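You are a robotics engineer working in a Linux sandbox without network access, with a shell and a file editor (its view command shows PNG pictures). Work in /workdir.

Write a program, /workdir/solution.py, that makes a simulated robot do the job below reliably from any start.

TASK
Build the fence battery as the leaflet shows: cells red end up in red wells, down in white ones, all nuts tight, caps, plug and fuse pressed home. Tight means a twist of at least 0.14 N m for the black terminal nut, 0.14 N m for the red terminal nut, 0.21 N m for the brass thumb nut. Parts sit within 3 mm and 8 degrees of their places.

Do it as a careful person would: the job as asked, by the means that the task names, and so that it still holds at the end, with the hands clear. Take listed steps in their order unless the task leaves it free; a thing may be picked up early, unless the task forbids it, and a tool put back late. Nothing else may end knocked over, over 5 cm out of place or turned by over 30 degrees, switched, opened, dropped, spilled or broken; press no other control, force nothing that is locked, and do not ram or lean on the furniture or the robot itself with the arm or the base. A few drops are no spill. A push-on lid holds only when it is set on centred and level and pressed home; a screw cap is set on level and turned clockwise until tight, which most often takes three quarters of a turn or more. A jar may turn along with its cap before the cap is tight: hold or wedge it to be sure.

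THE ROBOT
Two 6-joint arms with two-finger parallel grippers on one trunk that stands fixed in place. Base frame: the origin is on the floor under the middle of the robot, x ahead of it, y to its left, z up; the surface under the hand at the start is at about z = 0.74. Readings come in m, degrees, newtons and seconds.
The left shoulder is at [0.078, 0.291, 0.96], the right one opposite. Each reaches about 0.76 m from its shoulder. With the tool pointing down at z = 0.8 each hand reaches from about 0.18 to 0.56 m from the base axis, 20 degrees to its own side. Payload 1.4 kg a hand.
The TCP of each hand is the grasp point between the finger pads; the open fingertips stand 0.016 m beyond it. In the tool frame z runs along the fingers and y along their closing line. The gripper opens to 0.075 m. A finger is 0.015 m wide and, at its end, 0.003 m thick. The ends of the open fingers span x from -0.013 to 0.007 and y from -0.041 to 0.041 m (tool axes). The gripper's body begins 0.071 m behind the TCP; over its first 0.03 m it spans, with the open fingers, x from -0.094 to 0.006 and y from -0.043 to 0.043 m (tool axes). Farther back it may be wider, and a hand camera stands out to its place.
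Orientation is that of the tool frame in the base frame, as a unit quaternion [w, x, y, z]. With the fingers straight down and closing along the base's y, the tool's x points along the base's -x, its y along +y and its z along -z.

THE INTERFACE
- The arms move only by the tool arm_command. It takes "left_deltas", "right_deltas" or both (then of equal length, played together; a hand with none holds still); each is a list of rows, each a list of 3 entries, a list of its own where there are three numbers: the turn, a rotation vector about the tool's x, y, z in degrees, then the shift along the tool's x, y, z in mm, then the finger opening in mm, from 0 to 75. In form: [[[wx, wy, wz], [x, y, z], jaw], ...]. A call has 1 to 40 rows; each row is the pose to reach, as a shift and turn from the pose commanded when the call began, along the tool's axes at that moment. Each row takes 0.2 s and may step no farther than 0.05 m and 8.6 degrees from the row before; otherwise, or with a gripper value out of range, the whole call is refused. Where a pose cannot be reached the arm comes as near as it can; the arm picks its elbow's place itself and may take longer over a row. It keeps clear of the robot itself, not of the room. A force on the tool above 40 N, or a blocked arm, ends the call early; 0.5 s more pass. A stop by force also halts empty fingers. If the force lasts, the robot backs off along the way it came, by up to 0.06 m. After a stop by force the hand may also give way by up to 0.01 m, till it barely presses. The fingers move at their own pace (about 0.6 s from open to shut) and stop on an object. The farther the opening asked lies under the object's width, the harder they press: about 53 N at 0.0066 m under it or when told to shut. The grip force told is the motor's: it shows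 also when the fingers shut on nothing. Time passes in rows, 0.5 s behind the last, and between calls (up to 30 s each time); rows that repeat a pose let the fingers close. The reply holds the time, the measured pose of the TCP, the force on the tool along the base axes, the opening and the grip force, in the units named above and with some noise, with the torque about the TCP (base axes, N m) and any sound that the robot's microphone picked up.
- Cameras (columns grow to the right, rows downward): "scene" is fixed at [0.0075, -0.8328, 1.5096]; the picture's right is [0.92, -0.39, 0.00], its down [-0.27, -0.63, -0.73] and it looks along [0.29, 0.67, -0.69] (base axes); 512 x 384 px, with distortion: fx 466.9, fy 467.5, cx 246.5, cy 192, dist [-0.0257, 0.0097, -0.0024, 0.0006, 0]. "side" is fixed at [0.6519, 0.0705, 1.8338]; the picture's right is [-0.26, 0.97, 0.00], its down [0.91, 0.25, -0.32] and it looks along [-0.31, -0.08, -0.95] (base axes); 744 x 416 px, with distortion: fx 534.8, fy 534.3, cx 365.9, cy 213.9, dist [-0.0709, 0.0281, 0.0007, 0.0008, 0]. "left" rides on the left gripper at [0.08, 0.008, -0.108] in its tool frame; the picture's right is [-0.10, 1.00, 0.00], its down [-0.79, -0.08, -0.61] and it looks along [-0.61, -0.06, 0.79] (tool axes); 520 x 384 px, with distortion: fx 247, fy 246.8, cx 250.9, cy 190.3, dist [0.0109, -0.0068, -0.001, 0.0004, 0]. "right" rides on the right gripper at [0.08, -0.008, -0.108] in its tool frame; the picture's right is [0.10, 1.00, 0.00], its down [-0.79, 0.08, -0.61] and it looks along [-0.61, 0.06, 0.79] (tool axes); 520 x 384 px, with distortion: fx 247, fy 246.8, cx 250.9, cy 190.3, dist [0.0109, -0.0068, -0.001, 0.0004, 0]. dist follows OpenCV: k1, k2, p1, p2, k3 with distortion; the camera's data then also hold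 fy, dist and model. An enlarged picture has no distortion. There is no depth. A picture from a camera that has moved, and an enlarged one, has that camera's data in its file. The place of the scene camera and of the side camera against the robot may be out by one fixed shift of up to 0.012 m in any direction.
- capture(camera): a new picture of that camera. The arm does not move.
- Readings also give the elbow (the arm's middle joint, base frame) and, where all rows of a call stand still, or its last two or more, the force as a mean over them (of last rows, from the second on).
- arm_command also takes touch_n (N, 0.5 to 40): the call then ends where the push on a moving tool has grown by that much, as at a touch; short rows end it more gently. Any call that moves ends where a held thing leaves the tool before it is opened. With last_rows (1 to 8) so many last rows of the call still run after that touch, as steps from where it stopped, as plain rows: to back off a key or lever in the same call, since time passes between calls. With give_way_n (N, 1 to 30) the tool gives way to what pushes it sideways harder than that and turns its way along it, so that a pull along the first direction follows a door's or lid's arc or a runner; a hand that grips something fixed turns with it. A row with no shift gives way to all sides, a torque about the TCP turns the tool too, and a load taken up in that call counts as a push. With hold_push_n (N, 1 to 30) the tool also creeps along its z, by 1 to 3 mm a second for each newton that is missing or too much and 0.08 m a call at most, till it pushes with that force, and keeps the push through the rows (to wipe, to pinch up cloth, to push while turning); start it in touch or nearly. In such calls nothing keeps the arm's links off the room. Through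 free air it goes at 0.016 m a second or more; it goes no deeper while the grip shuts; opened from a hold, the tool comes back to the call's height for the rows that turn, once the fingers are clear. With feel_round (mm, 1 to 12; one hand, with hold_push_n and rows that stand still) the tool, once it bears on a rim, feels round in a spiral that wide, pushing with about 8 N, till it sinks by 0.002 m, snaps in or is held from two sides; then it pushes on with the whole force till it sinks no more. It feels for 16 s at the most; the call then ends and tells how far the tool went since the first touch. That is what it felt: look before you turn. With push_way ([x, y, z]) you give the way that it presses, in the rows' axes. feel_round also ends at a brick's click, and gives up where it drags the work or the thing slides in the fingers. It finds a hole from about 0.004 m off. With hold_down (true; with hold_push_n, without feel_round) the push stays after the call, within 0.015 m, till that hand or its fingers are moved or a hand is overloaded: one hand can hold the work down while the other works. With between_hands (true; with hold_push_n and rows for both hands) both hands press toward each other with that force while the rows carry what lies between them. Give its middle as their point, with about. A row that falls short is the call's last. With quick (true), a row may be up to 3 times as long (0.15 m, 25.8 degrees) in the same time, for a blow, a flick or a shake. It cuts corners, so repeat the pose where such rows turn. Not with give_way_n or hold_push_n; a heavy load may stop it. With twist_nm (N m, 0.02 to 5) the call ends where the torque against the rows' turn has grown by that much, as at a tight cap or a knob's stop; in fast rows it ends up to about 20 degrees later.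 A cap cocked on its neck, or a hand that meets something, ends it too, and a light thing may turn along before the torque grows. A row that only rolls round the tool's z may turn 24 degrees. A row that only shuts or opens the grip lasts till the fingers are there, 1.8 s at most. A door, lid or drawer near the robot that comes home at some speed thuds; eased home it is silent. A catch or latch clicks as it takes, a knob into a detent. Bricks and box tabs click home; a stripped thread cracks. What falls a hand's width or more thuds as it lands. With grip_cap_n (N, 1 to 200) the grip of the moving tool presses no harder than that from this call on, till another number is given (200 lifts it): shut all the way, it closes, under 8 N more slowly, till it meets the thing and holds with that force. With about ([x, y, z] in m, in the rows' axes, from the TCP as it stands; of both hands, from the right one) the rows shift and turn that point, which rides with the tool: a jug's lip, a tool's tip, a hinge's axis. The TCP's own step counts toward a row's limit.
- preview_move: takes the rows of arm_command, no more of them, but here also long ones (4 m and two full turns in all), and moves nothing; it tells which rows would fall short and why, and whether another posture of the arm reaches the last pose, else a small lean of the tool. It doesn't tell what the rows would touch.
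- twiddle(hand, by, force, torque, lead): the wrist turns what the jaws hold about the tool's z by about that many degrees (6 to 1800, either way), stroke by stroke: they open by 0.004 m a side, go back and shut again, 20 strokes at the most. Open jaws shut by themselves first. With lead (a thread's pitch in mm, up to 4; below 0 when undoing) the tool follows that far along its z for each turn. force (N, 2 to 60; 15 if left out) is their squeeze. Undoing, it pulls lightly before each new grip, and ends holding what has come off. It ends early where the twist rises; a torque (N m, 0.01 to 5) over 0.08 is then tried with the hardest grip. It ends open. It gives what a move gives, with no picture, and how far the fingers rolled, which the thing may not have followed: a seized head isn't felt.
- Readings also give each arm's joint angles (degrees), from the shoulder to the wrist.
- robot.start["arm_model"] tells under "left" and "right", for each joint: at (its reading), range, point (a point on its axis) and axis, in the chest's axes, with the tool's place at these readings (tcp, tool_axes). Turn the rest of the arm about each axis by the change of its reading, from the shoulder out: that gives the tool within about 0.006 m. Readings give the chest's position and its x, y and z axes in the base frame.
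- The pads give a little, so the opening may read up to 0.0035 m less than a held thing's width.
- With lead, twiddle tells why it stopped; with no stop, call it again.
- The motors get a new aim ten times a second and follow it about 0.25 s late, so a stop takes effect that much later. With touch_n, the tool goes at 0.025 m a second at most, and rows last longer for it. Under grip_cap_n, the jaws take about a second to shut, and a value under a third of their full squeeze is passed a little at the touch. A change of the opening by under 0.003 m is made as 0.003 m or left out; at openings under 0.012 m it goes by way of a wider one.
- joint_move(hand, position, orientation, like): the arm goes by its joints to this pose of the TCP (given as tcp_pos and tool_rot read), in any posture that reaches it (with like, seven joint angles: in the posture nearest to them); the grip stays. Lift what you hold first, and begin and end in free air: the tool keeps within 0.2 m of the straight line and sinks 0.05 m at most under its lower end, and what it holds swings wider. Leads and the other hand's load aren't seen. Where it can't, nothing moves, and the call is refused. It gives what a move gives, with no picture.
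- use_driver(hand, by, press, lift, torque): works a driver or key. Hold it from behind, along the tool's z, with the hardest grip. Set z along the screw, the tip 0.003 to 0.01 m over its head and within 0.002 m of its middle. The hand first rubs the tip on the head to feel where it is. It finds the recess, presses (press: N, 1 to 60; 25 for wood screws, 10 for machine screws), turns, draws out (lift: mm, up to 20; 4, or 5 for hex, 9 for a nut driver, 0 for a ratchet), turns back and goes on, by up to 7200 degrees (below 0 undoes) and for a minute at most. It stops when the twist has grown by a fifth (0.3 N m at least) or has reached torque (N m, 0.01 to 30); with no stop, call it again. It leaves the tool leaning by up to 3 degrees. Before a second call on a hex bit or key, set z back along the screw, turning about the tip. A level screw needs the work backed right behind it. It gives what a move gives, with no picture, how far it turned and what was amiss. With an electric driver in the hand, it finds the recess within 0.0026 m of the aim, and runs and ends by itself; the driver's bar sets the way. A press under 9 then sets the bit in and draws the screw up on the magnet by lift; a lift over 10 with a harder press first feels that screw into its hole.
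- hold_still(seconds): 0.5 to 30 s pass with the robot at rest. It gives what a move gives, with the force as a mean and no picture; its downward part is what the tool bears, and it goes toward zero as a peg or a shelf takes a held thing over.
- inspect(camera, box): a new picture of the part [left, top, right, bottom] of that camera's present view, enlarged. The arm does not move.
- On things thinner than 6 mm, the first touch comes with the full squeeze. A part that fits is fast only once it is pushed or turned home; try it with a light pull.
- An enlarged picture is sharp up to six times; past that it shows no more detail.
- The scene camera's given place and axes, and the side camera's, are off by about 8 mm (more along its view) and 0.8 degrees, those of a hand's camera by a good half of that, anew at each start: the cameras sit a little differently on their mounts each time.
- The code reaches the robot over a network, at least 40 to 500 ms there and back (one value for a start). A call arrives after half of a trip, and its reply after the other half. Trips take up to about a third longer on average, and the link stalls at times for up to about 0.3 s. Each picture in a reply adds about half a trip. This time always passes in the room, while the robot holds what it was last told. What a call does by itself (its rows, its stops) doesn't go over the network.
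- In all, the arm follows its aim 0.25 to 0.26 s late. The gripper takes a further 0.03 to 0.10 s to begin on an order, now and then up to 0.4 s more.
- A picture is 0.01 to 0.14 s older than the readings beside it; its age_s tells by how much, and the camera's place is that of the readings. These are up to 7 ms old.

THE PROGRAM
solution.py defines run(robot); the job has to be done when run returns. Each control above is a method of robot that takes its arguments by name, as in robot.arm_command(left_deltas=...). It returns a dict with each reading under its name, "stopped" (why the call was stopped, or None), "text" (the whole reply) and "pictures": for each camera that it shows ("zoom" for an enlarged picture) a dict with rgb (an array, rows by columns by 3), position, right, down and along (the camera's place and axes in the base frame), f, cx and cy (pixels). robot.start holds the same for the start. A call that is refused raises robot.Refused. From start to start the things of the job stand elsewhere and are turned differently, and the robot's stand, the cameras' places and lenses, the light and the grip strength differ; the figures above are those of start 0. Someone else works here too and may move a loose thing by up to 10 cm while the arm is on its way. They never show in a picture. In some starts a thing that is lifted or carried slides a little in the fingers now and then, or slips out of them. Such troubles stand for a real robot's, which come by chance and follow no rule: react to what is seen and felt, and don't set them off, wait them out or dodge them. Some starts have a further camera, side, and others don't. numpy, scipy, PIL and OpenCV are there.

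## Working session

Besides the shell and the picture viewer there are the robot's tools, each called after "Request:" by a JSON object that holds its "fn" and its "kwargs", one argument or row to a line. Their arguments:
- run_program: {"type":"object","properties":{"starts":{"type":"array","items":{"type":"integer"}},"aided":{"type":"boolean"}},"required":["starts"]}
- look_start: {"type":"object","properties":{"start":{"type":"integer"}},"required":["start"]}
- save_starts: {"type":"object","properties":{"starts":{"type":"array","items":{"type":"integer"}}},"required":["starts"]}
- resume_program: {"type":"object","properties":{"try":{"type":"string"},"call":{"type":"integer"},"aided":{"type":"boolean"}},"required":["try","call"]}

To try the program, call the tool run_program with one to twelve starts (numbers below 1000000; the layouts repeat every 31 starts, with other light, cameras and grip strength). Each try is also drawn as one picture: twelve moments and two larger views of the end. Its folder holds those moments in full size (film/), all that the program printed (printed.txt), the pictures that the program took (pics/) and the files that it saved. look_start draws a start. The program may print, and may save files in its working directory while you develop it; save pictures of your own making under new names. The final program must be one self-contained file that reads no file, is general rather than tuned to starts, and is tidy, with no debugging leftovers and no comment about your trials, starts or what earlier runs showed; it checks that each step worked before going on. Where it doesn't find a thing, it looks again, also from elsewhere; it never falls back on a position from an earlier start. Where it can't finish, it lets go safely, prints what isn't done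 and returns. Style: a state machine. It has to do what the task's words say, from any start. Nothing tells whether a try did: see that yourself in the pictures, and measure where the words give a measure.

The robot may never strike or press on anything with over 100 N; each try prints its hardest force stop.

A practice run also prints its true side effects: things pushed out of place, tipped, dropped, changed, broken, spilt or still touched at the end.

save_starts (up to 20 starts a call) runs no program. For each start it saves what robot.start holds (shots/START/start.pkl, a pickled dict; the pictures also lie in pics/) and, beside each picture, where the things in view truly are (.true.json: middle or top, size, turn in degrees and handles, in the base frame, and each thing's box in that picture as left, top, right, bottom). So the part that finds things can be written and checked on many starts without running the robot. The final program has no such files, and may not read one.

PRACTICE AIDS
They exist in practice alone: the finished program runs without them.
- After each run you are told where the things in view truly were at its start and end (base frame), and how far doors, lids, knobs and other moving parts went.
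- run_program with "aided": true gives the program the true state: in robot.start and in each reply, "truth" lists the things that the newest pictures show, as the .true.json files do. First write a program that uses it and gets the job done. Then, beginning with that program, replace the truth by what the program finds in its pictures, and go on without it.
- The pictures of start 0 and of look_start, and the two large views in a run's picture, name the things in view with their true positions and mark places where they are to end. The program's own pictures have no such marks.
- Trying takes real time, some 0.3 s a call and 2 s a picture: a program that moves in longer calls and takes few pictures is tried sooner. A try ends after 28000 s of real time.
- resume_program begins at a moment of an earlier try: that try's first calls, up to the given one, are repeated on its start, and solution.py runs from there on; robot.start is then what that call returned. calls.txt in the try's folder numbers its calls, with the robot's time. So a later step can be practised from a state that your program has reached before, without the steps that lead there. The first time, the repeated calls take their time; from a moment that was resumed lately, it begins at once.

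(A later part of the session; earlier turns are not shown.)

Request:
{"fn": "run_program", "kwargs": {
  "starts": [129,161,193,227,259,291,324,358,391,423]
}}

```text
start 129: the program ran to its end; ended at 2562 s after 1242 calls; force stops 0; side effects: none; picture: runs/056_start129/film.png
truly, at the start (base frame, m): cell holder middle [0.32, -0.181, 0.806], turned -81.0 degrees; lithium cell middle [0.493, 0.024, 0.784], turned -90.0 degrees; lithium cell middle [0.428, 0.024, 0.784], turned 90.0 degrees; lithium cell middle [0.493, 0.086, 0.784], turned -90.0 degrees; lithium cell middle [0.428, 0.086, 0.784], turned 90.0 degrees; lithium cell middle [0.493, 0.148, 0.784], turned -90.0 degrees; lithium cell middle [0.428, 0.148, 0.784], turned 90.0 degrees; lithium cell middle [0.493, 0.21, 0.784], turned -90.0 degrees; lithium cell middle [0.428, 0.21, 0.784], turned 90.0 degrees; copper link plate middle [0.393, -0.42, 0.757], turned -90.0 degrees; copper link plate middle [0.393, -0.54, 0.757], turned -90.0 degrees; clear terminal guard middle [0.488, -0.48, 0.769], turned -90.0 degrees; black terminal nut middle [0.343, 0.21, 0.759], turned -90.0 degrees; red terminal nut middle [0.343, 0.148, 0.759], turned -90.0 degrees; brass thumb nut middle [0.284, -0.39, 0.756], turned 13.0 degrees; white stud cap middle [0.275, -0.568, 0.758], turned -116.0 degrees
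truly, at the end (base frame, m): cell holder middle [0.32, -0.181, 0.806], turned -81.0 degrees; lithium cell middle [0.357, -0.098, 0.791], turned -82.0 degrees; lithium cell middle [0.365, -0.145, 0.791], turned 88.0 degrees; lithium cell middle [0.373, -0.201, 0.791], turned -82.0 degrees; lithium cell middle [0.381, -0.248, 0.791], turned 8.0 degrees; lithium cell middle [0.31, -0.105, 0.791], turned -102.0 degrees; lithium cell middle [0.318, -0.152, 0.791], turned 8.0 degrees; lithium cell middle [0.326, -0.208, 0.791], turned -112.0 degrees; lithium cell middle [0.333, -0.255, 0.791], turned 88.0 degrees; copper link plate middle [0.338, -0.125, 0.834], turned 9.0 degrees; copper link plate middle [0.354, -0.228, 0.834], turned -81.0 degrees; clear terminal guard middle [0.345, -0.176, 0.868], turned -82.0 degrees; black terminal nut middle [0.243, -0.094, 0.807], turned -132.0 degrees; red terminal nut middle [0.274, -0.287, 0.807], turned -136.0 degrees; brass thumb nut middle [0.337, -0.125, 0.849], turned 7.0 degrees; white stud cap middle [0.337, -0.125, 0.87], turned -72.0 degrees

start 161: the program ran to its end; ended at 2119 s after 1063 calls; force stops 0; side effects: none; picture: runs/056_start161/film.png
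truly, at the start (base frame, m): cell holder middle [0.366, -0.087, 0.806], turned -87.0 degrees; lithium cell middle [0.497, 0.11, 0.784], turned -94.0 degrees; lithium cell middle [0.432, 0.114, 0.784], turned 86.0 degrees; lithium cell middle [0.501, 0.172, 0.784], turned -94.0 degrees; lithium cell middle [0.436, 0.176, 0.784], turned 86.0 degrees; lithium cell middle [0.505, 0.234, 0.784], turned -94.0 degrees; lithium cell middle [0.441, 0.238, 0.784], turned 86.0 degrees; lithium cell middle [0.51, 0.295, 0.784], turned -94.0 degrees; lithium cell middle [0.445, 0.3, 0.784], turned 86.0 degrees; copper link plate middle [0.393, -0.32, 0.757], turned -90.0 degrees; copper link plate middle [0.393, -0.44, 0.757], turned -90.0 degrees; clear terminal guard middle [0.488, -0.38, 0.769], turned -90.0 degrees; black terminal nut middle [0.36, 0.305, 0.759], turned -94.0 degrees; red terminal nut middle [0.356, 0.243, 0.759], turned -94.0 degrees; brass thumb nut middle [0.284, -0.269, 0.756], turned -114.0 degrees; white stud cap middle [0.279, -0.501, 0.758], turned -160.0 degrees
truly, at the end (base frame, m): cell holder middle [0.366, -0.087, 0.806], turned -87.0 degrees; lithium cell middle [0.413, -0.009, 0.791], turned -62.0 degrees; lithium cell middle [0.414, -0.057, 0.791], turned 68.0 degrees; lithium cell middle [0.417, -0.112, 0.791], turned 170.0 degrees; lithium cell middle [0.419, -0.16, 0.791], turned 48.0 degrees; lithium cell middle [0.365, -0.011, 0.791], turned -122.0 degrees; lithium cell middle [0.366, -0.059, 0.791], turned -32.0 degrees; lithium cell middle [0.369, -0.115, 0.791], turned -132.0 degrees; lithium cell middle [0.371, -0.163, 0.791], turned 88.0 degrees; copper link plate middle [0.389, -0.033, 0.834], turned -87.0 degrees;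 copper link plate middle [0.395, -0.138, 0.834], turned -87.0 degrees; clear terminal guard middle [0.392, -0.084, 0.868], turned -88.0 degrees; black terminal nut middle [0.3, 0.008, 0.807], turned -117.0 degrees; red terminal nut middle [0.309, -0.188, 0.807], turned -157.0 degrees; brass thumb nut middle [0.39, -0.034, 0.849], turned -109.0 degrees; white stud cap middle [0.395, -0.138, 0.87], turned -108.0 degrees

start 193: the program ran to its end; ended at 2738 s after 1247 calls; force stops 0; side effects: none; picture: runs/056_start193/film.png
truly, at the start (base frame, m): cell holder middle [0.48, -0.177, 0.806], turned -88.0 degrees; lithium cell middle [0.595, 0.025, 0.784], turned -89.0 degrees; lithium cell middle [0.53, 0.025, 0.784], turned 91.0 degrees; lithium cell middle [0.594, 0.087, 0.784], turned -89.0 degrees; lithium cell middle [0.529, 0.087, 0.784], turned 91.0 degrees; lithium cell middle [0.594, 0.149, 0.784], turned -89.0 degrees; lithium cell middle [0.529, 0.149, 0.784], turned 91.0 degrees; lithium cell middle [0.593, 0.211, 0.784], turned -89.0 degrees; lithium cell middle [0.528, 0.211, 0.784], turned 91.0 degrees; copper link plate middle [0.493, -0.42, 0.757], turned -90.0 degrees; copper link plate middle [0.493, -0.54, 0.757], turned -90.0 degrees; clear terminal guard middle [0.588, -0.48, 0.769], turned -90.0 degrees; black terminal nut middle [0.402, 0.239, 0.759], turned 5.0 degrees; red terminal nut middle [0.444, 0.148, 0.759], turned -89.0 degrees; brass thumb nut middle [0.413, -0.384, 0.756], turned -90.0 degrees; white stud cap middle [0.374, -0.527, 0.758], turned -44.0 degrees
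truly, at the end (base frame, m): cell holder middle [0.48, -0.177, 0.806], turned -88.0 degrees; lithium cell middle [0.527, -0.1, 0.791], turned -104.0 degrees; lithium cell middle [0.528, -0.148, 0.791], turned 11.0 degrees; lithium cell middle [0.53, -0.204, 0.791], turned -88.0 degrees; lithium cell middle [0.532, -0.251, 0.791], turned 2.0 degrees; lithium cell middle [0.48, -0.101, 0.791], turned -128.0 degrees; lithium cell middle [0.481, -0.15, 0.791], turned 101.0 degrees; lithium cell middle [0.482, -0.205, 0.791], turned 142.0 degrees; lithium cell middle [0.485, -0.253, 0.791], turned 42.0 degrees; copper link plate middle [0.504, -0.124, 0.834], turned -90.0 degrees; copper link plate middle [0.508, -0.229, 0.834], turned 1.0 degrees; clear terminal guard middle [0.506, -0.175, 0.868], turned -89.0 degrees; black terminal nut middle [0.414, -0.082, 0.807], turned -3.0 degrees; red terminal nut middle [0.421, -0.277, 0.807], turned -138.0 degrees; brass thumb nut middle [0.504, -0.124, 0.849], turned -154.0 degrees; white stud cap middle [0.504, -0.124, 0.87], turned 24.0 degrees
Trouble: the fingers did not get round the cell, red end up
Trouble: the cell, red end up is not where it was seen

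start 227: the program ran to its end; ended at 2235 s after 1115 calls; force stops 0; side effects: none; picture: runs/056_start227/film.png
truly, at the start (base frame, m): cell holder middle [0.382, -0.221, 0.806], turned -87.0 degrees; lithium cell middle [0.551, -0.027, 0.784], turned -90.0 degrees; lithium cell middle [0.486, -0.027, 0.784], turned 90.0 degrees; lithium cell middle [0.551, 0.035, 0.784], turned -90.0 degrees; lithium cell middle [0.486, 0.035, 0.784], turned 90.0 degrees; lithium cell middle [0.55, 0.097, 0.784], turned -90.0 degrees; lithium cell middle [0.485, 0.097, 0.784], turned 90.0 degrees; lithium cell middle [0.55, 0.159, 0.784], turned -90.0 degrees; lithium cell middle [0.485, 0.159, 0.784], turned 90.0 degrees; copper link plate middle [0.442, -0.475, 0.757], turned -92.0 degrees; copper link plate middle [0.439, -0.595, 0.757], turned -92.0 degrees; clear terminal guard middle [0.536, -0.537, 0.769], turned -92.0 degrees; black terminal nut middle [0.31, 0.177, 0.759], turned -135.0 degrees; red terminal nut middle [0.4, 0.097, 0.759], turned -90.0 degrees; brass thumb nut middle [0.363, -0.436, 0.756], turned -92.0 degrees; white stud cap middle [0.342, -0.535, 0.758], turned -12.0 degrees
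truly, at the end (base frame, m): cell holder middle [0.381, -0.221, 0.806], turned -87.0 degrees; lithium cell middle [0.427, -0.142, 0.791], turned -73.0 degrees; lithium cell middle [0.43, -0.191, 0.791], turned 7.0 degrees; lithium cell middle [0.433, -0.247, 0.791], turned -83.0 degrees; lithium cell middle [0.434, -0.294, 0.791], turned 7.0 degrees; lithium cell middle [0.379, -0.145, 0.791], turned -103.0 degrees; lithium cell middle [0.381, -0.193, 0.791], turned 87.0 degrees; lithium cell middle [0.384, -0.249, 0.791], turned -113.0 degrees; lithium cell middle [0.387, -0.297, 0.791], turned 87.0 degrees; copper link plate middle [0.405, -0.168, 0.834], turned 3.0 degrees; copper link plate middle [0.409, -0.272, 0.834], turned -87.0 degrees; clear terminal guard middle [0.407, -0.219, 0.868], turned -88.0 degrees; black terminal nut middle [0.314, -0.126, 0.807], turned 157.0 degrees; red terminal nut middle [0.324, -0.322, 0.807], turned -137.0 degrees; brass thumb nut middle [0.404, -0.168, 0.849], turned 180.0 degrees; white stud cap middle [0.404, -0.168, 0.87], turned 96.0 degrees
Trouble: the right arm was stopped on its way

start 259: the program ran to its end; ended at 2279 s after 1114 calls; force stops 0; side effects: none; picture: runs/056_start259/film.png
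truly, at the start (base frame, m): cell holder middle [0.395, -0.173, 0.806], turned -87.0 degrees; lithium cell middle [0.543, 0.024, 0.784], turned -90.0 degrees; lithium cell middle [0.478, 0.024, 0.784], turned 90.0 degrees; lithium cell middle [0.543, 0.086, 0.784], turned -90.0 degrees; lithium cell middle [0.478, 0.086, 0.784], turned 90.0 degrees; lithium cell middle [0.543, 0.148, 0.784], turned -90.0 degrees; lithium cell middle [0.478, 0.148, 0.784], turned 90.0 degrees; lithium cell middle [0.543, 0.21, 0.784], turned -90.0 degrees; lithium cell middle [0.478, 0.21, 0.784], turned 90.0 degrees; copper link plate middle [0.435, -0.422, 0.757], turned -86.0 degrees; copper link plate middle [0.443, -0.542, 0.757], turned -86.0 degrees; clear terminal guard middle [0.533, -0.475, 0.769], turned -86.0 degrees; black terminal nut middle [0.311, 0.265, 0.756], turned -42.0 degrees; red terminal nut middle [0.393, 0.148, 0.759], turned -90.0 degrees; brass thumb nut middle [0.352, -0.391, 0.756], turned -86.0 degrees; white stud cap middle [0.359, -0.619, 0.758], turned -88.0 degrees
truly, at the end (base frame, m): cell holder middle [0.394, -0.173, 0.806], turned -87.0 degrees; lithium cell middle [0.44, -0.095, 0.791], turned -84.0 degrees; lithium cell middle [0.443, -0.142, 0.791], turned 6.0 degrees; lithium cell middle [0.445, -0.199, 0.791], turned -84.0 degrees; lithium cell middle [0.448, -0.246, 0.791], turned 6.0 degrees; lithium cell middle [0.392, -0.097, 0.791], turned -105.0 degrees; lithium cell middle [0.395, -0.145, 0.791], turned 95.0 degrees; lithium cell middle [0.398, -0.201, 0.791], turned -125.0 degrees; lithium cell middle [0.401, -0.249, 0.791], turned 65.0 degrees; copper link plate middle [0.417, -0.12, 0.834], turned 3.0 degrees; copper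 link plate middle [0.423, -0.224, 0.834], turned -87.0 degrees; clear terminal guard middle [0.42, -0.171, 0.868], turned -88.0 degrees; black terminal nut middle [0.326, -0.079, 0.807], turned -49.0 degrees; red terminal nut middle [0.338, -0.275, 0.807], turned -159.0 degrees; brass thumb nut middle [0.417, -0.12, 0.849], turned -53.0 degrees; white stud cap middle [0.423, -0.224, 0.87], turned -23.0 degrees

start 291: the program ran to its end; ended at 2369 s after 1154 calls; force stops 0; side effects: none; picture: runs/056_start291/film.png
truly, at the start (base frame, m): cell holder middle [0.437, -0.09, 0.806], turned -93.0 degrees; lithium cell middle [0.588, 0.118, 0.784], turned -90.0 degrees; lithium cell middle [0.523, 0.118, 0.784], turned 90.0 degrees; lithium cell middle [0.588, 0.18, 0.784], turned -90.0 degrees; lithium cell middle [0.523, 0.18, 0.784], turned 90.0 degrees; lithium cell middle [0.588, 0.242, 0.784], turned -90.0 degrees; lithium cell middle [0.523, 0.242, 0.784], turned 90.0 degrees; lithium cell middle [0.588, 0.304, 0.784], turned -90.0 degrees; lithium cell middle [0.523, 0.304, 0.784], turned 90.0 degrees; copper link plate middle [0.502, -0.328, 0.757], turned -92.0 degrees; copper link plate middle [0.497, -0.448, 0.757], turned -92.0 degrees; clear terminal guard middle [0.594, -0.392, 0.769], turned -92.0 degrees; black terminal nut middle [0.438, 0.304, 0.759], turned -90.0 degrees; red terminal nut middle [0.438, 0.242, 0.759], turned -90.0 degrees; brass thumb nut middle [0.393, -0.29, 0.756], turned 103.0 degrees; white stud cap middle [0.424, -0.429, 0.758], turned 87.0 degrees
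truly, at the end (base frame, m): cell holder middle [0.437, -0.09, 0.806], turned -93.0 degrees; lithium cell middle [0.49, -0.016, 0.791], turned -173.0 degrees; lithium cell middle [0.488, -0.065, 0.791], turned 67.0 degrees; lithium cell middle [0.485, -0.12, 0.791], turned -164.0 degrees; lithium cell middle [0.483, -0.168, 0.791], turned 46.0 degrees; lithium cell middle [0.443, -0.015, 0.791], turned -133.0 degrees; lithium cell middle [0.44, -0.063, 0.791], turned 118.0 degrees; lithium cell middle [0.438, -0.118, 0.791], turned -134.0 degrees; lithium cell middle [0.435, -0.166, 0.791], turned 36.0 degrees; copper link plate middle [0.465, -0.04, 0.834], turned -93.0 degrees; copper link plate middle [0.46, -0.144, 0.834], turned -3.0 degrees; clear terminal guard middle [0.463, -0.091, 0.868], turned -93.0 degrees; black terminal nut middle [0.379, 0.011, 0.807], turned -104.0 degrees; red terminal nut middle [0.37, -0.185, 0.807], turned -133.0 degrees; brass thumb nut middle [0.465, -0.039, 0.849], turned 98.0 degrees; white stud cap middle [0.465, -0.04, 0.87], turned 144.0 degrees

start 324: the program ran to its end; ended at 2326 s after 1171 calls; force stops 0; side effects: none; picture: runs/056_start324/film.png
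truly, at the start (base frame, m): cell holder middle [0.444, -0.08, 0.806], turned -91.0 degrees; lithium cell middle [0.563, 0.122, 0.784], turned -90.0 degrees; lithium cell middle [0.498, 0.121, 0.784], turned 90.0 degrees; lithium cell middle [0.562, 0.184, 0.784], turned -90.0 degrees; lithium cell middle [0.497, 0.183, 0.784], turned 90.0 degrees; lithium cell middle [0.562, 0.246, 0.784], turned -90.0 degrees; lithium cell middle [0.497, 0.245, 0.784], turned 90.0 degrees; lithium cell middle [0.561, 0.308, 0.784], turned -90.0 degrees; lithium cell middle [0.496, 0.307, 0.784], turned 90.0 degrees; copper link plate middle [0.443, -0.32, 0.757], turned -90.0 degrees; copper link plate middle [0.443, -0.44, 0.757], turned -90.0 degrees; clear terminal guard middle [0.538, -0.38, 0.769], turned -90.0 degrees; black terminal nut middle [0.411, 0.307, 0.759], turned -90.0 degrees; red terminal nut middle [0.412, 0.245, 0.759], turned -90.0 degrees; brass thumb nut middle [0.363, -0.284, 0.756], turned -90.0 degrees; white stud cap middle [0.381, -0.389, 0.758], turned -150.0 degrees
truly, at the end (base frame, m): cell holder middle [0.444, -0.08, 0.806], turned -91.0 degrees; lithium cell middle [0.495, -0.005, 0.791], turned -159.0 degrees; lithium cell middle [0.494, -0.053, 0.791], turned 60.0 degrees; lithium cell middle [0.493, -0.109, 0.791], turned -160.0 degrees; lithium cell middle [0.493, -0.157, 0.791], turned 50.0 degrees; lithium cell middle [0.447, -0.005, 0.791], turned -129.0 degrees; lithium cell middle [0.446, -0.053, 0.791], turned 131.0 degrees; lithium cell middle [0.446, -0.109, 0.791], turned -129.0 degrees; lithium cell middle [0.444, -0.156, 0.791], turned 41.0 degrees; copper link plate middle [0.471, -0.029, 0.834], turned -91.0 degrees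; copper link plate middle [0.469, -0.133, 0.834], turned -91.0 degrees; clear terminal guard middle [0.471, -0.08, 0.868], turned -92.0 degrees; black terminal nut middle [0.384, 0.019, 0.807], turned -114.0 degrees; red terminal nut middle [0.38, -0.177, 0.807], turned -140.0 degrees; brass thumb nut middle [0.471, -0.029, 0.849], turned -118.0 degrees; white stud cap middle [0.471, -0.029, 0.87], turned -118.0 degrees

start 358: the program ran to its end; ended at 2091 s after 1033 calls; force stops 0; side effects: none; picture: runs/056_start358/film.png
truly, at the start (base frame, m): cell holder middle [0.378, -0.076, 0.806], turned -96.0 degrees; lithium cell middle [0.489, 0.127, 0.784], turned -90.0 degrees; lithium cell middle [0.424, 0.127, 0.784], turned 90.0 degrees; lithium cell middle [0.489, 0.189, 0.784], turned -90.0 degrees; lithium cell middle [0.424, 0.189, 0.784], turned 90.0 degrees; lithium cell middle [0.489, 0.251, 0.784], turned -90.0 degrees; lithium cell middle [0.424, 0.251, 0.784], turned 90.0 degrees; lithium cell middle [0.489, 0.313, 0.784], turned -90.0 degrees; lithium cell middle [0.424, 0.313, 0.784], turned 90.0 degrees; copper link plate middle [0.393, -0.32, 0.757], turned -90.0 degrees; copper link plate middle [0.393, -0.44, 0.757], turned -90.0 degrees; clear terminal guard middle [0.488, -0.38, 0.769], turned -90.0 degrees; black terminal nut middle [0.266, 0.349, 0.759], turned -79.0 degrees; red terminal nut middle [0.339, 0.252, 0.759], turned -90.0 degrees; brass thumb nut middle [0.313, -0.284, 0.756], turned -90.0 degrees; white stud cap middle [0.313, -0.408, 0.758], turned -90.0 degrees
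truly, at the end (base frame, m): cell holder middle [0.378, -0.076, 0.806], turned -96.0 degrees; lithium cell middle [0.435, -0.005, 0.791], turned -45.0 degrees; lithium cell middle [0.43, -0.052, 0.791], turned 66.0 degrees; lithium cell middle [0.425, -0.108, 0.791], turned 175.0 degrees; lithium cell middle [0.42, -0.156, 0.791], turned 55.0 degrees; lithium cell middle [0.387, 0.0, 0.791], turned -135.0 degrees; lithium cell middle [0.382, -0.048, 0.791], turned -35.0 degrees; lithium cell middle [0.377, -0.104, 0.791], turned -135.0 degrees; lithium cell middle [0.372, -0.152, 0.791], turned 95.0 degrees; copper link plate middle [0.408, -0.027, 0.834], turned -96.0 degrees; copper link plate middle [0.399, -0.13, 0.834], turned -95.0 degrees; clear terminal guard middle [0.405, -0.078, 0.868], turned -95.0 degrees; black terminal nut middle [0.326, 0.028, 0.807], turned -153.0 degrees; red terminal nut middle [0.307, -0.167, 0.807], turned -125.0 degrees; brass thumb nut middle [0.409, -0.027, 0.849], turned -104.0 degrees; white stud cap middle [0.409, -0.027, 0.87], turned 18.0 degrees

start 391: the program ran to its end; ended at 2639 s after 1267 calls; force stops 0; side effects: none; picture: runs/056_start391/film.png
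truly, at the start (base frame, m): cell holder middle [0.465, -0.119, 0.806], turned -88.0 degrees; lithium cell middle [0.543, 0.074, 0.784], turned -90.0 degrees; lithium cell middle [0.478, 0.074, 0.784], turned 90.0 degrees; lithium cell middle [0.543, 0.136, 0.784], turned -90.0 degrees; lithium cell middle [0.478, 0.136, 0.784], turned 90.0 degrees; lithium cell middle [0.543, 0.198, 0.784], turned -90.0 degrees; lithium cell middle [0.478, 0.198, 0.784], turned 90.0 degrees; lithium cell middle [0.543, 0.26, 0.784], turned -90.0 degrees; lithium cell middle [0.478, 0.26, 0.784], turned 90.0 degrees; copper link plate middle [0.43, -0.37, 0.757], turned -82.0 degrees; copper link plate middle [0.448, -0.488, 0.757], turned -82.0 degrees; clear terminal guard middle [0.533, -0.415, 0.769], turned -82.0 degrees; black terminal nut middle [0.316, 0.317, 0.755], turned 68.0 degrees; red terminal nut middle [0.393, 0.198, 0.759], turned -90.0 degrees; brass thumb nut middle [0.326, -0.464, 0.756], turned -70.0 degrees; white stud cap middle [0.338, -0.386, 0.758], turned 11.0 degrees
truly, at the end (base frame, m): cell holder middle [0.465, -0.119, 0.806], turned -88.0 degrees; lithium cell middle [0.513, -0.042, 0.791], turned -88.0 degrees; lithium cell middle [0.515, -0.09, 0.791], turned 2.0 degrees; lithium cell middle [0.516, -0.146, 0.791], turned -88.0 degrees; lithium cell middle [0.517, -0.193, 0.791], turned -9.0 degrees; lithium cell middle [0.465, -0.044, 0.791], turned -118.0 degrees; lithium cell middle [0.466, -0.092, 0.791], turned 91.0 degrees; lithium cell middle [0.468, -0.147, 0.791], turned -117.0 degrees; lithium cell middle [0.47, -0.195, 0.791], turned 41.0 degrees; copper link plate middle [0.489, -0.067, 0.834], turned -88.0 degrees; copper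 link plate middle [0.493, -0.17, 0.834], turned 2.0 degrees; clear terminal guard middle [0.491, -0.117, 0.868], turned -90.0 degrees; black terminal nut middle [0.4, -0.023, 0.807], turned 26.0 degrees; red terminal nut middle [0.406, -0.219, 0.807], turned -138.0 degrees; brass thumb nut middle [0.493, -0.171, 0.849], turned -90.0 degrees; white stud cap middle [0.49, -0.067, 0.87], turned 73.0 degrees
Trouble: the link plate left the fingers
Trouble: the white cap left the fingers

start 423: the program ran to its end; ended at 3931 s after 2107 calls; force stops 0; side effects: pack cell on the floor; picture: runs/056_start423/film.png
truly, at the start (base frame, m): cell holder middle [0.434, -0.079, 0.806], turned -82.0 degrees; lithium cell middle [0.543, 0.124, 0.784], turned -90.0 degrees; lithium cell middle [0.478, 0.124, 0.784], turned 90.0 degrees; lithium cell middle [0.543, 0.186, 0.784], turned -90.0 degrees; lithium cell middle [0.478, 0.186, 0.784], turned 90.0 degrees; lithium cell middle [0.543, 0.248, 0.784], turned -90.0 degrees; lithium cell middle [0.478, 0.248, 0.784], turned 90.0 degrees; lithium cell middle [0.543, 0.31, 0.784], turned -90.0 degrees; lithium cell middle [0.478, 0.31, 0.784], turned 90.0 degrees; copper link plate middle [0.443, -0.32, 0.757], turned -90.0 degrees; copper link plate middle [0.443, -0.44, 0.757], turned -90.0 degrees; clear terminal guard middle [0.577, -0.457, 0.769], turned 70.0 degrees; black terminal nut middle [0.379, 0.325, 0.759], turned 114.0 degrees; red terminal nut middle [0.393, 0.248, 0.759], turned -90.0 degrees; brass thumb nut middle [0.369, -0.302, 0.756], turned 111.0 degrees; white stud cap middle [0.363, -0.408, 0.758], turned -90.0 degrees
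truly, at the end (base frame, m): cell holder middle [0.434, -0.079, 0.806], turned -82.0 degrees; lithium cell middle [0.473, 0.004, 0.791], turned -173.0 degrees; lithium cell middle [0.478, 0.124, 0.784], turned 90.0 degrees; lithium cell middle [0.488, -0.099, 0.791], turned -159.0 degrees; lithium cell middle [0.478, 0.186, 0.784], turned 90.0 degrees; lithium cell middle [0.7, 0.442, 0.016], turned 8.0 degrees; lithium cell middle [0.478, 0.248, 0.784], turned 90.0 degrees; lithium cell middle [0.543, 0.31, 0.784], turned -90.0 degrees; lithium cell middle [0.478, 0.31, 0.784], turned 90.0 degrees; copper link plate middle [0.443, -0.32, 0.757], turned -90.0 degrees; copper link plate middle [0.443, -0.44, 0.757], turned -90.0 degrees; clear terminal guard middle [0.577, -0.457, 0.769], turned 70.0 degrees; black terminal nut middle [0.379, 0.325, 0.759], turned 114.0 degrees; red terminal nut middle [0.393, 0.248, 0.759], turned -90.0 degrees; brass thumb nut middle [0.369, -0.302, 0.756], turned 111.0 degrees; white stud cap middle [0.363, -0.408, 0.758], turned -90.0 degrees
Trouble: the cell, red end up left the fingers
Trouble: a cell, red end up was not found
Trouble: a cell, red end up was not found
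Trouble: a cell, red end up was not found
Trouble: a cell, red end up was not found
Trouble: a cell, red end up was not found
Trouble: a cell, red end up was not found
Trouble: a cell, red end up was not found
Trouble: a cell, red end up was not found
Trouble: a cell, red end up was not found
Not done: cell, red end up; cell, red end up; cell, red end down; cell, red end down; cell, red end down; cell, red end down; link plate; link plate; brass thumb nut; brass thumb nut; guard; white cap; white cap; red terminal nut; black terminal nut; fuse; plug
```

View /workdir/runs/056_start423/film.png

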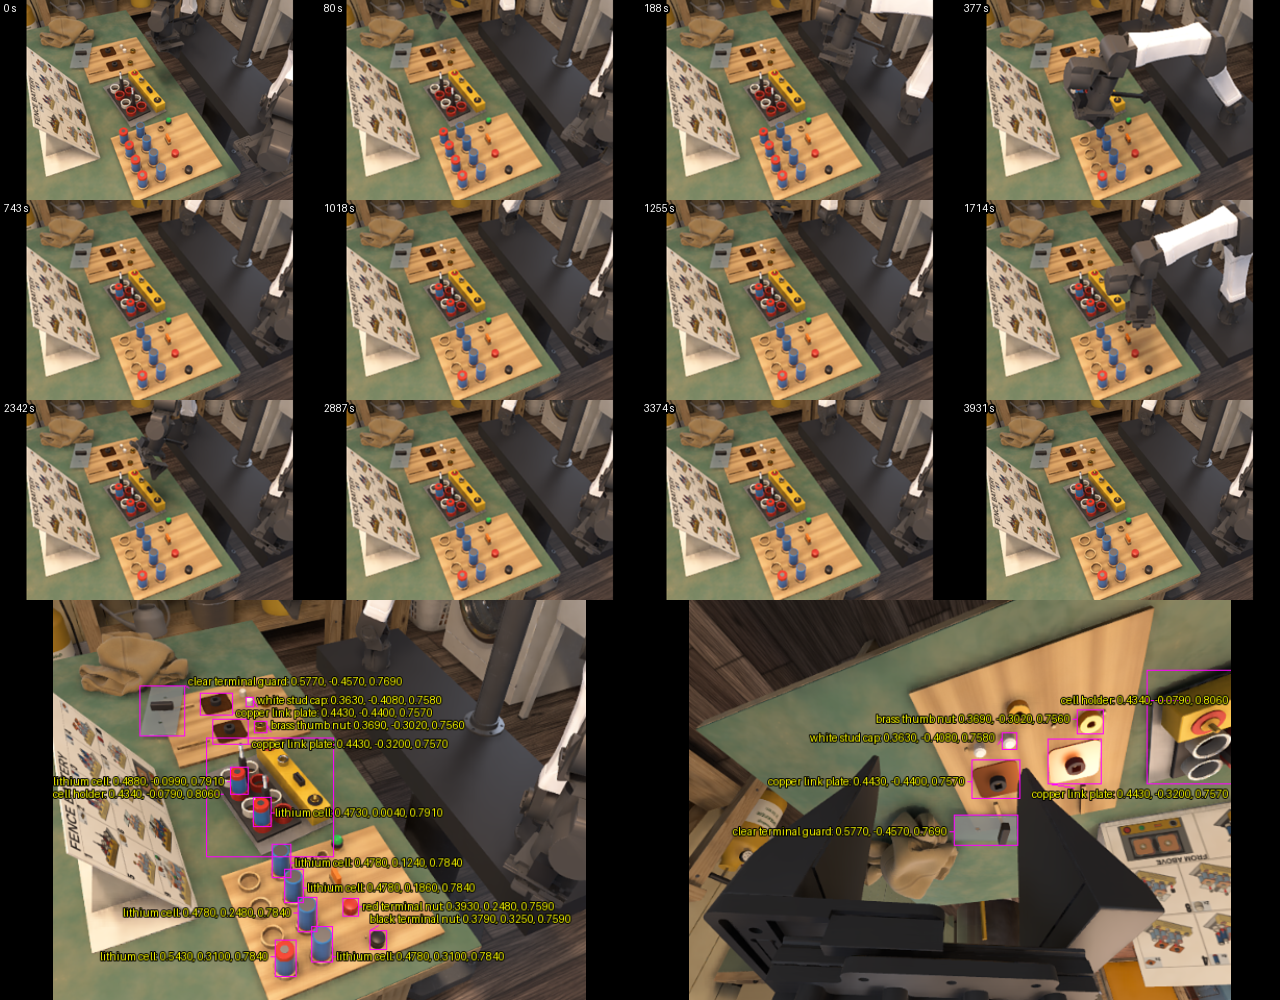

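```bash
cd /workdir; ls runs/056_start423 | head; ls runs/056_start423/pics | wc -l; grep -n -i -E "left the tool|thud" runs/056_start423/calls.txt | head; sed -n 1,3p runs/056_start423/calls.txt | cut -c1-300
```

```text
calls.txt
film
film.png
pics
printed.txt
solution.py
2020
1 0.9 s joint_move
2 4.4 s arm_command
3 5.3 s joint_move
```

```bash
cd /workdir; awk '$2>370 && $2<520' runs/056_start423/calls.txt | tr '\n' ';' | cut -c1-2500; echo; ls runs/056_start423/pics | grep png | sed -n 40,100p | tr '\n' ' '; cat dev/shows.py; cat src/i_work.py
```

```text
191 370.5 s arm_command;192 373.6 s arm_command;193 373.8 s inspect;194 376.8 s arm_command;195 377.0 s inspect;196 379.7 s arm_command;197 379.9 s inspect;198 382.3 s arm_command;199 382.5 s inspect;200 385.1 s arm_command;201 385.3 s inspect;202 388.1 s arm_command;203 388.3 s inspect;204 391.1 s arm_command;205 391.3 s inspect;206 395.4 s arm_command;207 395.5 s inspect;208 398.4 s arm_command;209 398.6 s inspect;210 401.2 s arm_command;211 401.4 s inspect;212 404.0 s arm_command;213 404.2 s inspect;214 404.5 s inspect;215 407.8 s arm_command;216 407.9 s inspect;217 410.6 s arm_command;218 410.7 s inspect;219 413.6 s arm_command;220 413.7 s inspect;221 416.8 s arm_command;222 416.9 s inspect;223 419.6 s arm_command;224 419.8 s inspect;225 423.4 s arm_command;226 423.6 s inspect;227 426.6 s arm_command;228 426.8 s inspect;229 431.0 s arm_command;230 431.2 s inspect;231 434.2 s arm_command;232 434.4 s inspect;233 437.8 s arm_command;234 438.0 s inspect;235 440.7 s arm_command;236 440.9 s inspect;237 448.4 s arm_command;238 449.3 s joint_move;239 452.6 s arm_command;240 452.8 s inspect;241 455.8 s arm_command;242 456.0 s inspect;243 458.8 s arm_command;244 459.0 s inspect;245 461.9 s arm_command;246 462.0 s inspect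;247 464.9 s arm_command;248 465.1 s inspect;249 467.9 s arm_command;250 468.1 s inspect;251 470.9 s arm_command;252 471.1 s inspect;253 474.9 s arm_command;254 475.1 s inspect;255 478.3 s arm_command;256 478.5 s inspect;257 480.9 s arm_command;258 481.1 s inspect;259 484.6 s arm_command;260 484.7 s inspect;261 488.6 s arm_command;262 488.8 s inspect;263 495.0 s arm_command;264 495.2 s inspect;265 499.6 s arm_command;266 499.8 s inspect;267 503.7 s arm_command;268 503.8 s inspect;269 506.5 s arm_command;270 506.7 s inspect;271 510.9 s arm_command;272 516.3 s arm_command;273 516.5 s inspect;274 519.1 s arm_command;275 519.3 s inspect;

1000_zoom.png 1002_zoom.png 1004_zoom.png 1006_zoom.png 1009_zoom.png 1011_zoom.png 1013_zoom.png 1015_zoom.png 1017_zoom.png 1019_zoom.png 1021_zoom.png 1023_zoom.png 1025_zoom.png 1027_zoom.png 102_zoom.png 1030_zoom.png 1032_zoom.png 1034_zoom.png 1036_zoom.png 1038_zoom.png 1040_zoom.png 1043_zoom.png 1045_zoom.png 1047_zoom.png 1049_zoom.png 104_zoom.png 1051_zoom.png 1053_zoom.png 1055_zoom.png 1057_zoom.png 1059_zoom.png 1061_zoom.png 1063_zoom.png 1065_zoom.png 1067_zoom.png 1069_zoom.png 106_zoom.png 1071_zoom.png 1073_zoom.png 1076_zoom.png 1078_zoom.png 1081_zoom.png 1083_zoom.png 1085_zoom.png 1087_zoom.png 1089_zoom.png 1091_zoom.png 1093_zoom.png 1095_zoom.png 1097_zoom.png 1099_zoom.png 109_zoom.png 1101_zoom.png 1103_zoom.png 1105_zoom.png 1107_zoom.png 1112_zoom.png 1114_zoom.png 1116_zoom.png 1118_zoom.png 111_zoom.png """shows.py cols scale RUN:i,j RUN:k ... [plain]"""
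from show import *
ims=[]; plain='plain' in sys.argv
for a in [a for a in sys.argv[3:] if ':' in a]:
    run,idx=a.split(':',1); d,get=views_of(run)
    for i in eval('np.r_['+idx+']'):
        v=get(i); im=v.rgb[...,::-1].copy()
        if not plain:
            for pose,shape,sc in v.drawn[:1]: im=overlay(v,pose,shape_of(shape),[],im=im,step=2*MM)
        cv2.putText(im,'%s %d %s'%(run[4:],i,v.tag),(3,22),0,.8,(0,255,255),2); ims.append(im)
mont(ims,int(sys.argv[1]),'/workdir/v/a.png',float(sys.argv[2]))

# ---------------------------------------------------------------- handling one part

class Step:
    """One step of the leaflet: a kind of part and its seat on the holder, in mm.

    mouth: the height at which its foot has to find a way in; probe: how deep it is aimed to feel for that way;
    sink: how far it then goes in at least; push: the force that takes it home; twist: the torque that makes it tight."""

    def __init__(self, kind, at, z, mouth, probe=3, sink=2.5, push=0., twist=0.):
        self.kind, self.seat, self.mouth = kind, frame(np.r_[at, z] * MM), (mouth - z) * MM
        self.probe, self.sink, self.push, self.twist = probe * MM, sink * MM, push, twist

    def entered(self, miss):
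        """Whether a part that lies so far from the seat is in the mouth."""
        return miss[2] < self.mouth - self.sink and norm(miss[:2]) < 4 * MM and norm(miss[3:5]) < 20 * DEG

    def home(self, miss):
        return norm(miss[:2]) < 3 * MM and miss[2] < 2.2 * MM and norm(miss[3:5 + bool(self.kind.sides)]) < 7 * DEG


STEPS = [*(Step(CELL_UP, at, 16, 34) for at, colour in WELLS if colour == 'red'),
         *(Step(CELL_DOWN, at, 16, 34) for at, colour in WELLS if colour == 'white'),
         *(Step(PLATE, at, 86, 131) for at in POSTS),
         *(Step(THUMB_NUT, at, 102, 131, twist=.21) for at in POSTS),
         Step(GUARD, (26, 0), 116, 131),
         *(Step(CAP, at, 121, 131, push=32) for at in POSTS),
         Step(RED_NUT, TERMINALS['red'], 55.5, 68, twist=.14), Step(BLACK_NUT, TERMINALS['black'], 55.5, 68, twist=.14),
         Step(FUSE, FUSE_SLOT, 51, 63, probe=13, sink=3.2, push=32), Step(PLUG, SOCKET, 51, 62.2, push=32)]


class Carry:
    """One part on its way, in one hand."""

    def __init__(self, bench, part, step, move):
        self.bench, self.part, self.kind, self.step, self.arm, self.origin = bench, part, part.kind, step, move.arm, part.pose
        self.take_on(move)

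    def take_on(self, move):
        self.move, self.target, self.seat = move, move.target, inv(self.bench.holder) @ move.target

    # -- picking up

    def reach_over(self, pose):
        """How far the fingertips come below the top of the part when they hold it at this pose."""
        return apply(pose, self.kind.shape.corners)[:, 2].max() - apply(pose @ self.move.grip, FINGERTIP)[2]

    def sight(self, reach):
        """Look at the resting part again; returns how far it lies from where it was thought to be.

        A part that lies askew has been examined, and may show badly from so near."""
        part, aside = self.part, gap(self.part.pose, self.target)[:3] * [1, 1, 0]
        seated = norm(aside) < 4 * MM and lean_of(part.pose) < 20 * DEG
        guess = moved(part.pose, aside) if seated else grounded(self.bench.trays, self.kind, part.pose)
        view = self.arm.look(self.kind.shape.around(guess, reach + 3 * MM))
        seen = Sighting(view, self.kind, guess, self.bench.scene(part), reach, seated)
        if askew(part.pose) and seen.score < .4:
            return 0.
        if seen.doubtful:
            self.bench.lose(part)
            raise Trouble(f'the {self.kind.name} is not where it was seen')
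        change, part.pose = gap(part.pose, seen.pose), seen.pose
        return norm(change * [1, 1, .5, .04, .04, .04])

    def approach(self):
        """Bring the open hand over the part; True if it lies as the move was planned for."""
        pose = self.part.pose
        self.bench.take_turn(self.arm)
        self.bench.travel(self.arm, raised(pose @ self.move.grip, self.reach_over(pose) + .018), self.move.open_to)
        self.arm.anchor()
        return self.sight(10 * MM) < 7 * MM

    def glide(self, goal, step=4 * MM, push=0.):
        self.arm.shake(self.arm.line(self.arm.tool_at(self.arm.goal), goal, step), push=push)

    def straddle(self):
        """Lower the open fingers round the part."""
        arm, part, grip = self.arm, self.part, self.move.grip
        arm.settle(raised(part.pose @ grip, self.reach_over(part.pose) + 6 * MM), 1.5 * MM, 3)
        self.glide(part.pose @ grip)
        self.sight(5 * MM)
        if norm(gap(part.pose @ grip, arm.tool())[:3] * [1, .7, .7]) > 2 * MM and arm.settle(part.pose @ grip, 1.2 * MM, 5) > 4 * MM:
            raise Trouble(f'the fingers did not get round the {self.kind.name}')

    def shut(self, force=200):
        """Close the fingers on the part, which squares it up between the pads."""
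        arm, part, planned = self.arm, self.part, inv(self.move.grip)
        arm.set_jaw(0, grip_cap_n=force)
        if not arm.gripping(self.move.width):
            if arm.opening < 3:
                self.bench.lose(part)
            arm.set_jaw(self.move.open_to)
            raise Trouble(f'the fingers did not close on the {self.kind.name} as they should')
        part.in_hand = moved(planned, gap(planned, inv(arm.tool()) @ part.pose) * [1, 0, 1, 0, 1, 0])
        self.origin, part.pose, arm.load = part.pose, None, part

    def lift(self):
        """Raise the part, unless it is fast."""
        start = self.arm.tool()
        self.glide(raised(start, .03), 6 * MM)
        if gap(start, self.arm.tool())[2] < .012:
            self.glide(start, 6 * MM)
            self.let_go(self.move.open_to)
            self.part.snapped = True
            raise Trouble(f'the {self.kind.name} does not come away')

    def held(self):
        """The pose of the part in the hand."""
        if not self.arm.gripping(self.move.width):
            raise Trouble(f'the {self.kind.name} left the fingers')
        return self.arm.tool() @ self.part.in_hand

    def swung(self, angle):
        """How the part would sit in the hand after swinging between the pads."""
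        pads = frame([0, 0, .012])
        return pads @ frame(rot=about(1, angle)) @ inv(pads) @ self.part.in_hand

    def measure(self, swinging=False):
        """See how the part sits in the hand, where it can slide and swing between the pads; if it is swinging, by any angle."""
        shape, others, in_hand = self.kind.shape, self.bench.scene(), self.part.in_hand
        view = self.arm.look(shape.around(self.held(), (25 if swinging else 8) * MM))
        view.riders, closing = view.riders[:1], view.tool[:3, 1]

        def sought(guess):
            return search([view], view.tool @ guess, shape, others, [.011, .011, 0, .2], 1.2 * MM, 2 * MM, view.tool[:3, [2, 0, 1]])[0]

        def fitted(pose):
            return Fit([view], pose, shape, others, [2 * MM, MM, 2 * MM, .012, .03, .04 if self.kind.sides else 1e-5], 2 * MM, 1.2 * MM,
                       np.c_[np.cross(closing, pose[:3, 2]), closing, pose[:3, 2]])

        if swinging:
            fit = max(map(fitted, map(sought, self.swung(np.arange(0, 106, 15) * DEG - self.part.slant))), key=lambda f: f.score * f.count)
        elif Faces(view, view.tool @ in_hand, shape, others).shown > .45:
            fit = plainest(map(fitted, (view.tool @ in_hand, sought(in_hand))))
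        else:
            fit = fitted(view.tool @ in_hand)
        if fit.score > .3:
            self.part.in_hand = inv(view.tool) @ fit.pose

    # -- putting down

    def tool_for(self, pose):
        return pose @ inv(self.part.in_hand)

    def bring(self, height):
        """Carry the part to this height over its target."""
        self.bench.take_turn(self.arm)
        self.bench.travel(self.arm, self.tool_for(raised(self.target, height)))
        self.held()

    def set_down(self):
        """Put the part on a free spot, or a fuse into its stand."""
        self.bring(.03)
        self.measure()
        if self.kind is FUSE and not askew(self.target):
            self.see_stand()
            self.enter()
        else:
            self.arm.settle(self.tool_for(raised(self.target, .016)), 2 * MM, 2)
        self.glide(self.tool_for(raised(self.target, -2 * MM)), 3 * MM, 1.)
        if gap(self.target, self.held())[2] > 5 * MM:
            self.bench.taken.append(self.target[:3, 3])
            raise Trouble(f'something is in the way of setting the {self.kind.name} down')
        self.let_go(self.move.release_to)
        self.withdraw()

    def see_stand(self):
        """Draw the fuse back from over its stand, and measure where the slit is."""
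        self.glide(self.arm.tool() @ frame([-.016, 0, -.006]))
        view = self.arm.look(SLIT.around(self.target, .012))
        guess = search([view], self.target, SLIT, [WOOD], [.008, .008, 0, 0], MM, MM)[0]
        fit = Fit([view], guess, SLIT, [WOOD], [MM, MM, 1e-5, 1e-5, 1e-5, .03], 1.5 * MM, MM)
        if fit.score > .5:
            self.target = fit.pose

    def straighten(self):
        """Swing a fuse into line with the fingers: hold it lightly, push it upright against its stand, then turn the hand upright."""
        arm, part, lean, away = self.arm, self.part, lean_of(self.target), unit(self.target[:3, 2] * [1, 1, 0])
        pushed, turned = np.clip([np.arange(-2, 20) / 12, np.arange(-14, 8) / 7], 0, 1)
        self.bring(.025)
        self.measure(True)
        arm.settle(self.tool_for(moved(self.target, away * 9 * MM)), 1.5 * MM, 3)
        arm.set_jaw(0, 5, grip_cap_n=4)
        in_hand = self.swung(-lean * pushed - (part.slant - lean) * turned)
        tools = self.target @ frame(rot=about(1, -lean * pushed)) @ inv(in_hand)
        arm.shake(list(arm.solve(moved(tools, np.outer(pushed, away * -7 * MM)))[0]))
        arm.set_jaw(0, 5, grip_cap_n=200)
        part.in_hand = in_hand[-1]
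        self.lift()
        self.measure(True)

    def let_go(self, jaw):
        arm, part = self.arm, self.part
        part.pose, part.in_hand, arm.load = arm.tool() @ part.in_hand, None, None
        arm.follow([arm.q])
        arm.set_jaw(jaw)

    def withdraw(self):
        self.glide(raised(self.arm.tool(), self.reach_over(self.part.pose) + .012), 6 * MM)

    def back_off(self):
        """Get the hand clear after a trouble; True if it still holds the part."""
        arm = self.arm
        arm.set_jaw(arm.jaw)
        if arm.load and arm.opening > 3:
            self.move.width = arm.opening + arm.PAD_GIVE
            self.lift()
            return True
        if arm.load:
            self.let_go(arm.opening)
            self.bench.lose(self.part)
        self.glide(raised(arm.tool(), .025), 6 * MM)
        return False

    def go_on(self, fit):
        """Choose anew where to take the held part: to its seat if it is to be fitted, else aside."""
        self.take_on(plan_onward(self.bench, self.part, self.step if fit else None, self.move, self.origin))

    # -- fitting

    def see_seat(self):
        if self.move.final:
            self.target = self.bench.see_holder(self.arm, self.target[:3, 3]) @ self.seat

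    def aim(self):
        """Measure the seat and the held part; returns how far the part lies from its seat."""
        self.held()
        self.see_seat()
        self.measure()
        return gap(self.target, self.held())

    def enter(self):
        """Feel the part into the mouth over its seat."""
        arm = self.arm
        for offset in np.vstack([np.zeros((2, 3)), circle(2.2 * MM, 5), circle(4 * MM, 7)]) + self.step.mouth * UP:
            arm.settle(self.tool_for(moved(self.target, offset + 9 * MM * UP)), 3 * MM, 2, point=self.part.in_hand[:3, 3])
            self.aim()
            mouth = moved(self.target, offset)
            arm.trim(mouth)
            arm.land(mouth)
            arm.shake([arm.solve(self.tool_for(raised(mouth, -self.step.probe)))[0]] * 4, push=np.array([.5, 1, 1.5, 1.5]))
            if self.step.entered(self.aim()):
                return
        raise Trouble(f'the {self.kind.name} did not go into its place')

    def swing(self, tool, angles):
        """Motor angles that turn the tool from this pose about the axis of the seat."""
        axis = frame(self.target[:3, 3])
        return list(self.arm.solve(axis @ level([0, 0, 0], angles) @ inv(axis) @ tool)[0])

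    def slide(self, wiggle=0.):
        """Let the part slide down as far as it goes, turning it to and fro by that angle."""
        seated = self.tool_for(self.target)
        turns = np.repeat([0, .5, 1, .5, 0, -.5, -1, -.5, 0] if wiggle else [0], 2) * wiggle
        self.arm.shake(self.arm.line(self.arm.tool(), seated, 3 * MM) + self.swing(seated, turns), push=2.5)

    def press(self, force):
        """Push the part straight down with this force, and ease off again."""
        arm = self.arm
        arm.goal = arm.solve(self.tool_for(self.target))[0]
        arm.send(arm.steps(arm.aim, [arm.rest_aim(arm.goal, f) for f in np.interp(range(18), [0, 9, 12, 17], [3, force, force, 1])]))

    def grip_higher(self):
        """Take the part again a little higher up, so that the fingertips cannot bear on its seat."""
        self.let_go(self.move.release_to)
        self.move.grip = raised(self.move.grip, 2 * MM)
        self.straddle()
        self.shut()
        self.measure()

    def is_fast(self):
        """Try the part with a light pull."""
        arm, heights, seated = self.arm, [], self.arm.q
        for push in 0., -3., 0.:
            arm.shake([seated] * 2, push=push)
            heights.append(self.held()[2, 3])
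        return heights[1] - heights[0] < 3.5 * MM

    def resting(self):
        """Measure the seat and the part that rests on it; returns how far the part lies from its seat."""
        self.see_seat()
        self.sight(4 * MM)
        return gap(self.target, self.part.pose)


class Screwing(Carry):
    """A nut on its stud, turned stroke by stroke."""

    FRICTION = .12

    def __init__(self, bench, part, step):
        super().__init__(bench, part, step, plan_turning(bench, part, step))
        self.twist, self.squeeze, self.heights, self.drift = step.twist, 48, [], np.zeros(3)
        part.pose = raised(self.target, gap(self.target, part.pose)[2])

    def line_up(self):
        """With the open fingers round the nut, get ready for a stroke; notes the nut's height over its seat."""
        self.heights.append(self.resting()[2])
        nut = self.part.pose = raised(self.target, self.heights[-1])
        miss = gap(nut @ self.move.grip, self.arm.tool())[:3]
        self.drift = np.clip(self.drift + .5 * miss.clip(-4 * MM, 4 * MM), -3 * MM, 3 * MM)
        if miss[2] > 9 * MM or norm(miss) > 3 * MM and self.arm.settle(nut @ self.move.grip, 2.5 * MM, 3) > 4.5 * MM:
            self.straddle()
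        self.part.pose = nut

    def turn(self, sweep, pace, **options):
        """Grip the nut and turn it clockwise; returns the angle, and the torque that it bears at the end."""
        arm = self.arm
        self.shut(self.squeeze)
        start = arm.tool()
        arm.follow(self.swing(start, -np.linspace(0, sweep, 1 + round(sweep / pace))[1:]), push=2., quick=True, **options)
        twist = np.inf if arm.reply['stopped'] else arm.reply[arm.side + '_ft_torque'][2] - self.FRICTION
        return (yaw_of(start) - yaw_of(arm.tool()) + .5) % (2 * np.pi) - .5, twist

    def go_back(self, angle, nut):
        self.part.pose, self.part.in_hand, self.arm.load = nut, None, None
        path = self.swing(nut @ self.move.grip, np.linspace(-angle, 0, 2 + int(abs(angle) / (12 * DEG))))
        path[-1] = self.arm.solve(moved(nut @ self.move.grip, -self.drift))[0]
        self.arm.shake(path[:1] * 3 + path, self.move.open_to)

    def stroke(self):
        """One sweep and back; True if the nut has begun to bear."""
        nut = self.part.pose
        angle, twist = self.turn(self.move.sweep, (12 if self.heights[-1] > 2 * MM else 7) * DEG, twist_nm=1.3 * self.twist)
        self.go_back(angle, nut)
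        return twist > self.twist

    def tighten(self):
        """A short sweep, in which the pads slip before the thread can strip; True if the nut bore more than it must."""
        nut = self.part.pose
        angle, twist = self.turn(28 * DEG, 2 * DEG)
        self.let_go(self.move.open_to)
        self.go_back(angle, nut)
        self.squeeze += 3
        return self.twist + self.FRICTION < twist < np.inf

    def stalled(self):
        strokes = max(8, round(4 * np.pi / self.move.sweep))
        return len(self.heights) > strokes and self.heights[-1] > self.heights[-1 - strokes] - .7 * MM

    def back_off(self):
        if self.arm.load:
            self.let_go(self.move.open_to)
        return super().back_off()
```

```bash
cd /workdir; awk '$2>195 && $2<372' runs/056_start423/calls.txt | awk '{printf "%s:%s:%s ", $1,$2,substr($4,1,1)}'; echo; cat > dev/pics.py <<'E'
import sys,cv2,os,numpy as np
run=sys.argv[1]; a,b=int(sys.argv[2]),int(sys.argv[3]); cols=int(sys.argv[4]); w=int(sys.argv[5])
d='/workdir/runs/%s/pics/'%run
fs=sorted([f for f in os.listdir(d) if f.endswith('.png') and a<=int(f.split('_')[0])<=b],key=lambda f:int(f.split('_')[0]))
ims=[]
for f in fs:
    im=cv2.imread(d+f); s=min(w/im.shape[1],w*.75/im.shape[0]); im=cv2.resize(im,None,fx=s,fy=s,interpolation=cv2.INTER_AREA)
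    c=np.zeros((int(w*.75)+1,w+1,3),np.uint8); c[:im.shape[0],:im.shape[1]]=im
    cv2.putText(c,f[:-4],(3,14),0,.5,(0,255,255),1); ims.append(c)
while len(ims)%cols: ims.append(ims[0]*0)
cv2.imwrite('/workdir/v/a.png',np.vstack([np.hstack(ims[i:i+cols]) for i in range(0,len(ims),cols)]))
print(len(fs))
E
python3 dev/pics.py 056_start423 135 185 5 260
```

```text
106:197.3:a 107:197.5:i 108:201.1:a 109:201.3:i 110:204.3:a 111:204.5:i 112:214.2:a 113:215.1:j 114:215.3:i 115:218.5:a 116:221.4:a 117:224.3:a 118:228.4:a 119:228.5:i 120:231.7:a 121:234.6:a 122:237.5:a 123:239.0:a 124:242.9:a 125:243.1:i 126:248.8:a 127:249.0:i 128:249.5:i 129:252.8:a 130:255.7:a 131:255.8:i 132:256.4:i 133:259.7:a 134:262.8:a 135:264.7:a 136:268.2:a 137:268.4:i 138:268.9:i 139:273.0:a 140:273.1:i 141:273.6:i 142:274.9:a 143:276.4:a 144:280.1:a 145:280.3:i 146:280.8:i 147:287.3:a 148:288.2:j 149:288.4:i 150:291.6:a 151:294.5:a 152:298.4:a 153:298.6:i 154:300.2:a 155:303.9:a 156:304.1:i 157:309.5:a 158:309.7:i 159:310.1:i 160:314.5:a 161:317.4:a 162:317.6:i 163:318.0:i 164:321.3:a 165:323.2:a 166:326.7:a 167:326.9:i 168:327.4:i 169:331.5:a 170:331.7:i 171:332.1:i 172:333.4:a 173:334.9:a 174:338.6:a 175:338.8:i 176:339.2:i 177:344.7:a 178:345.6:j 179:345.8:i 180:349.1:a 181:353.0:a 182:353.1:i 183:354.8:a 184:358.0:a 185:358.9:j 186:362.0:a 187:362.9:j 188:364.1:a 189:365.3:a 190:366.6:a 191:370.5:a 
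16
```

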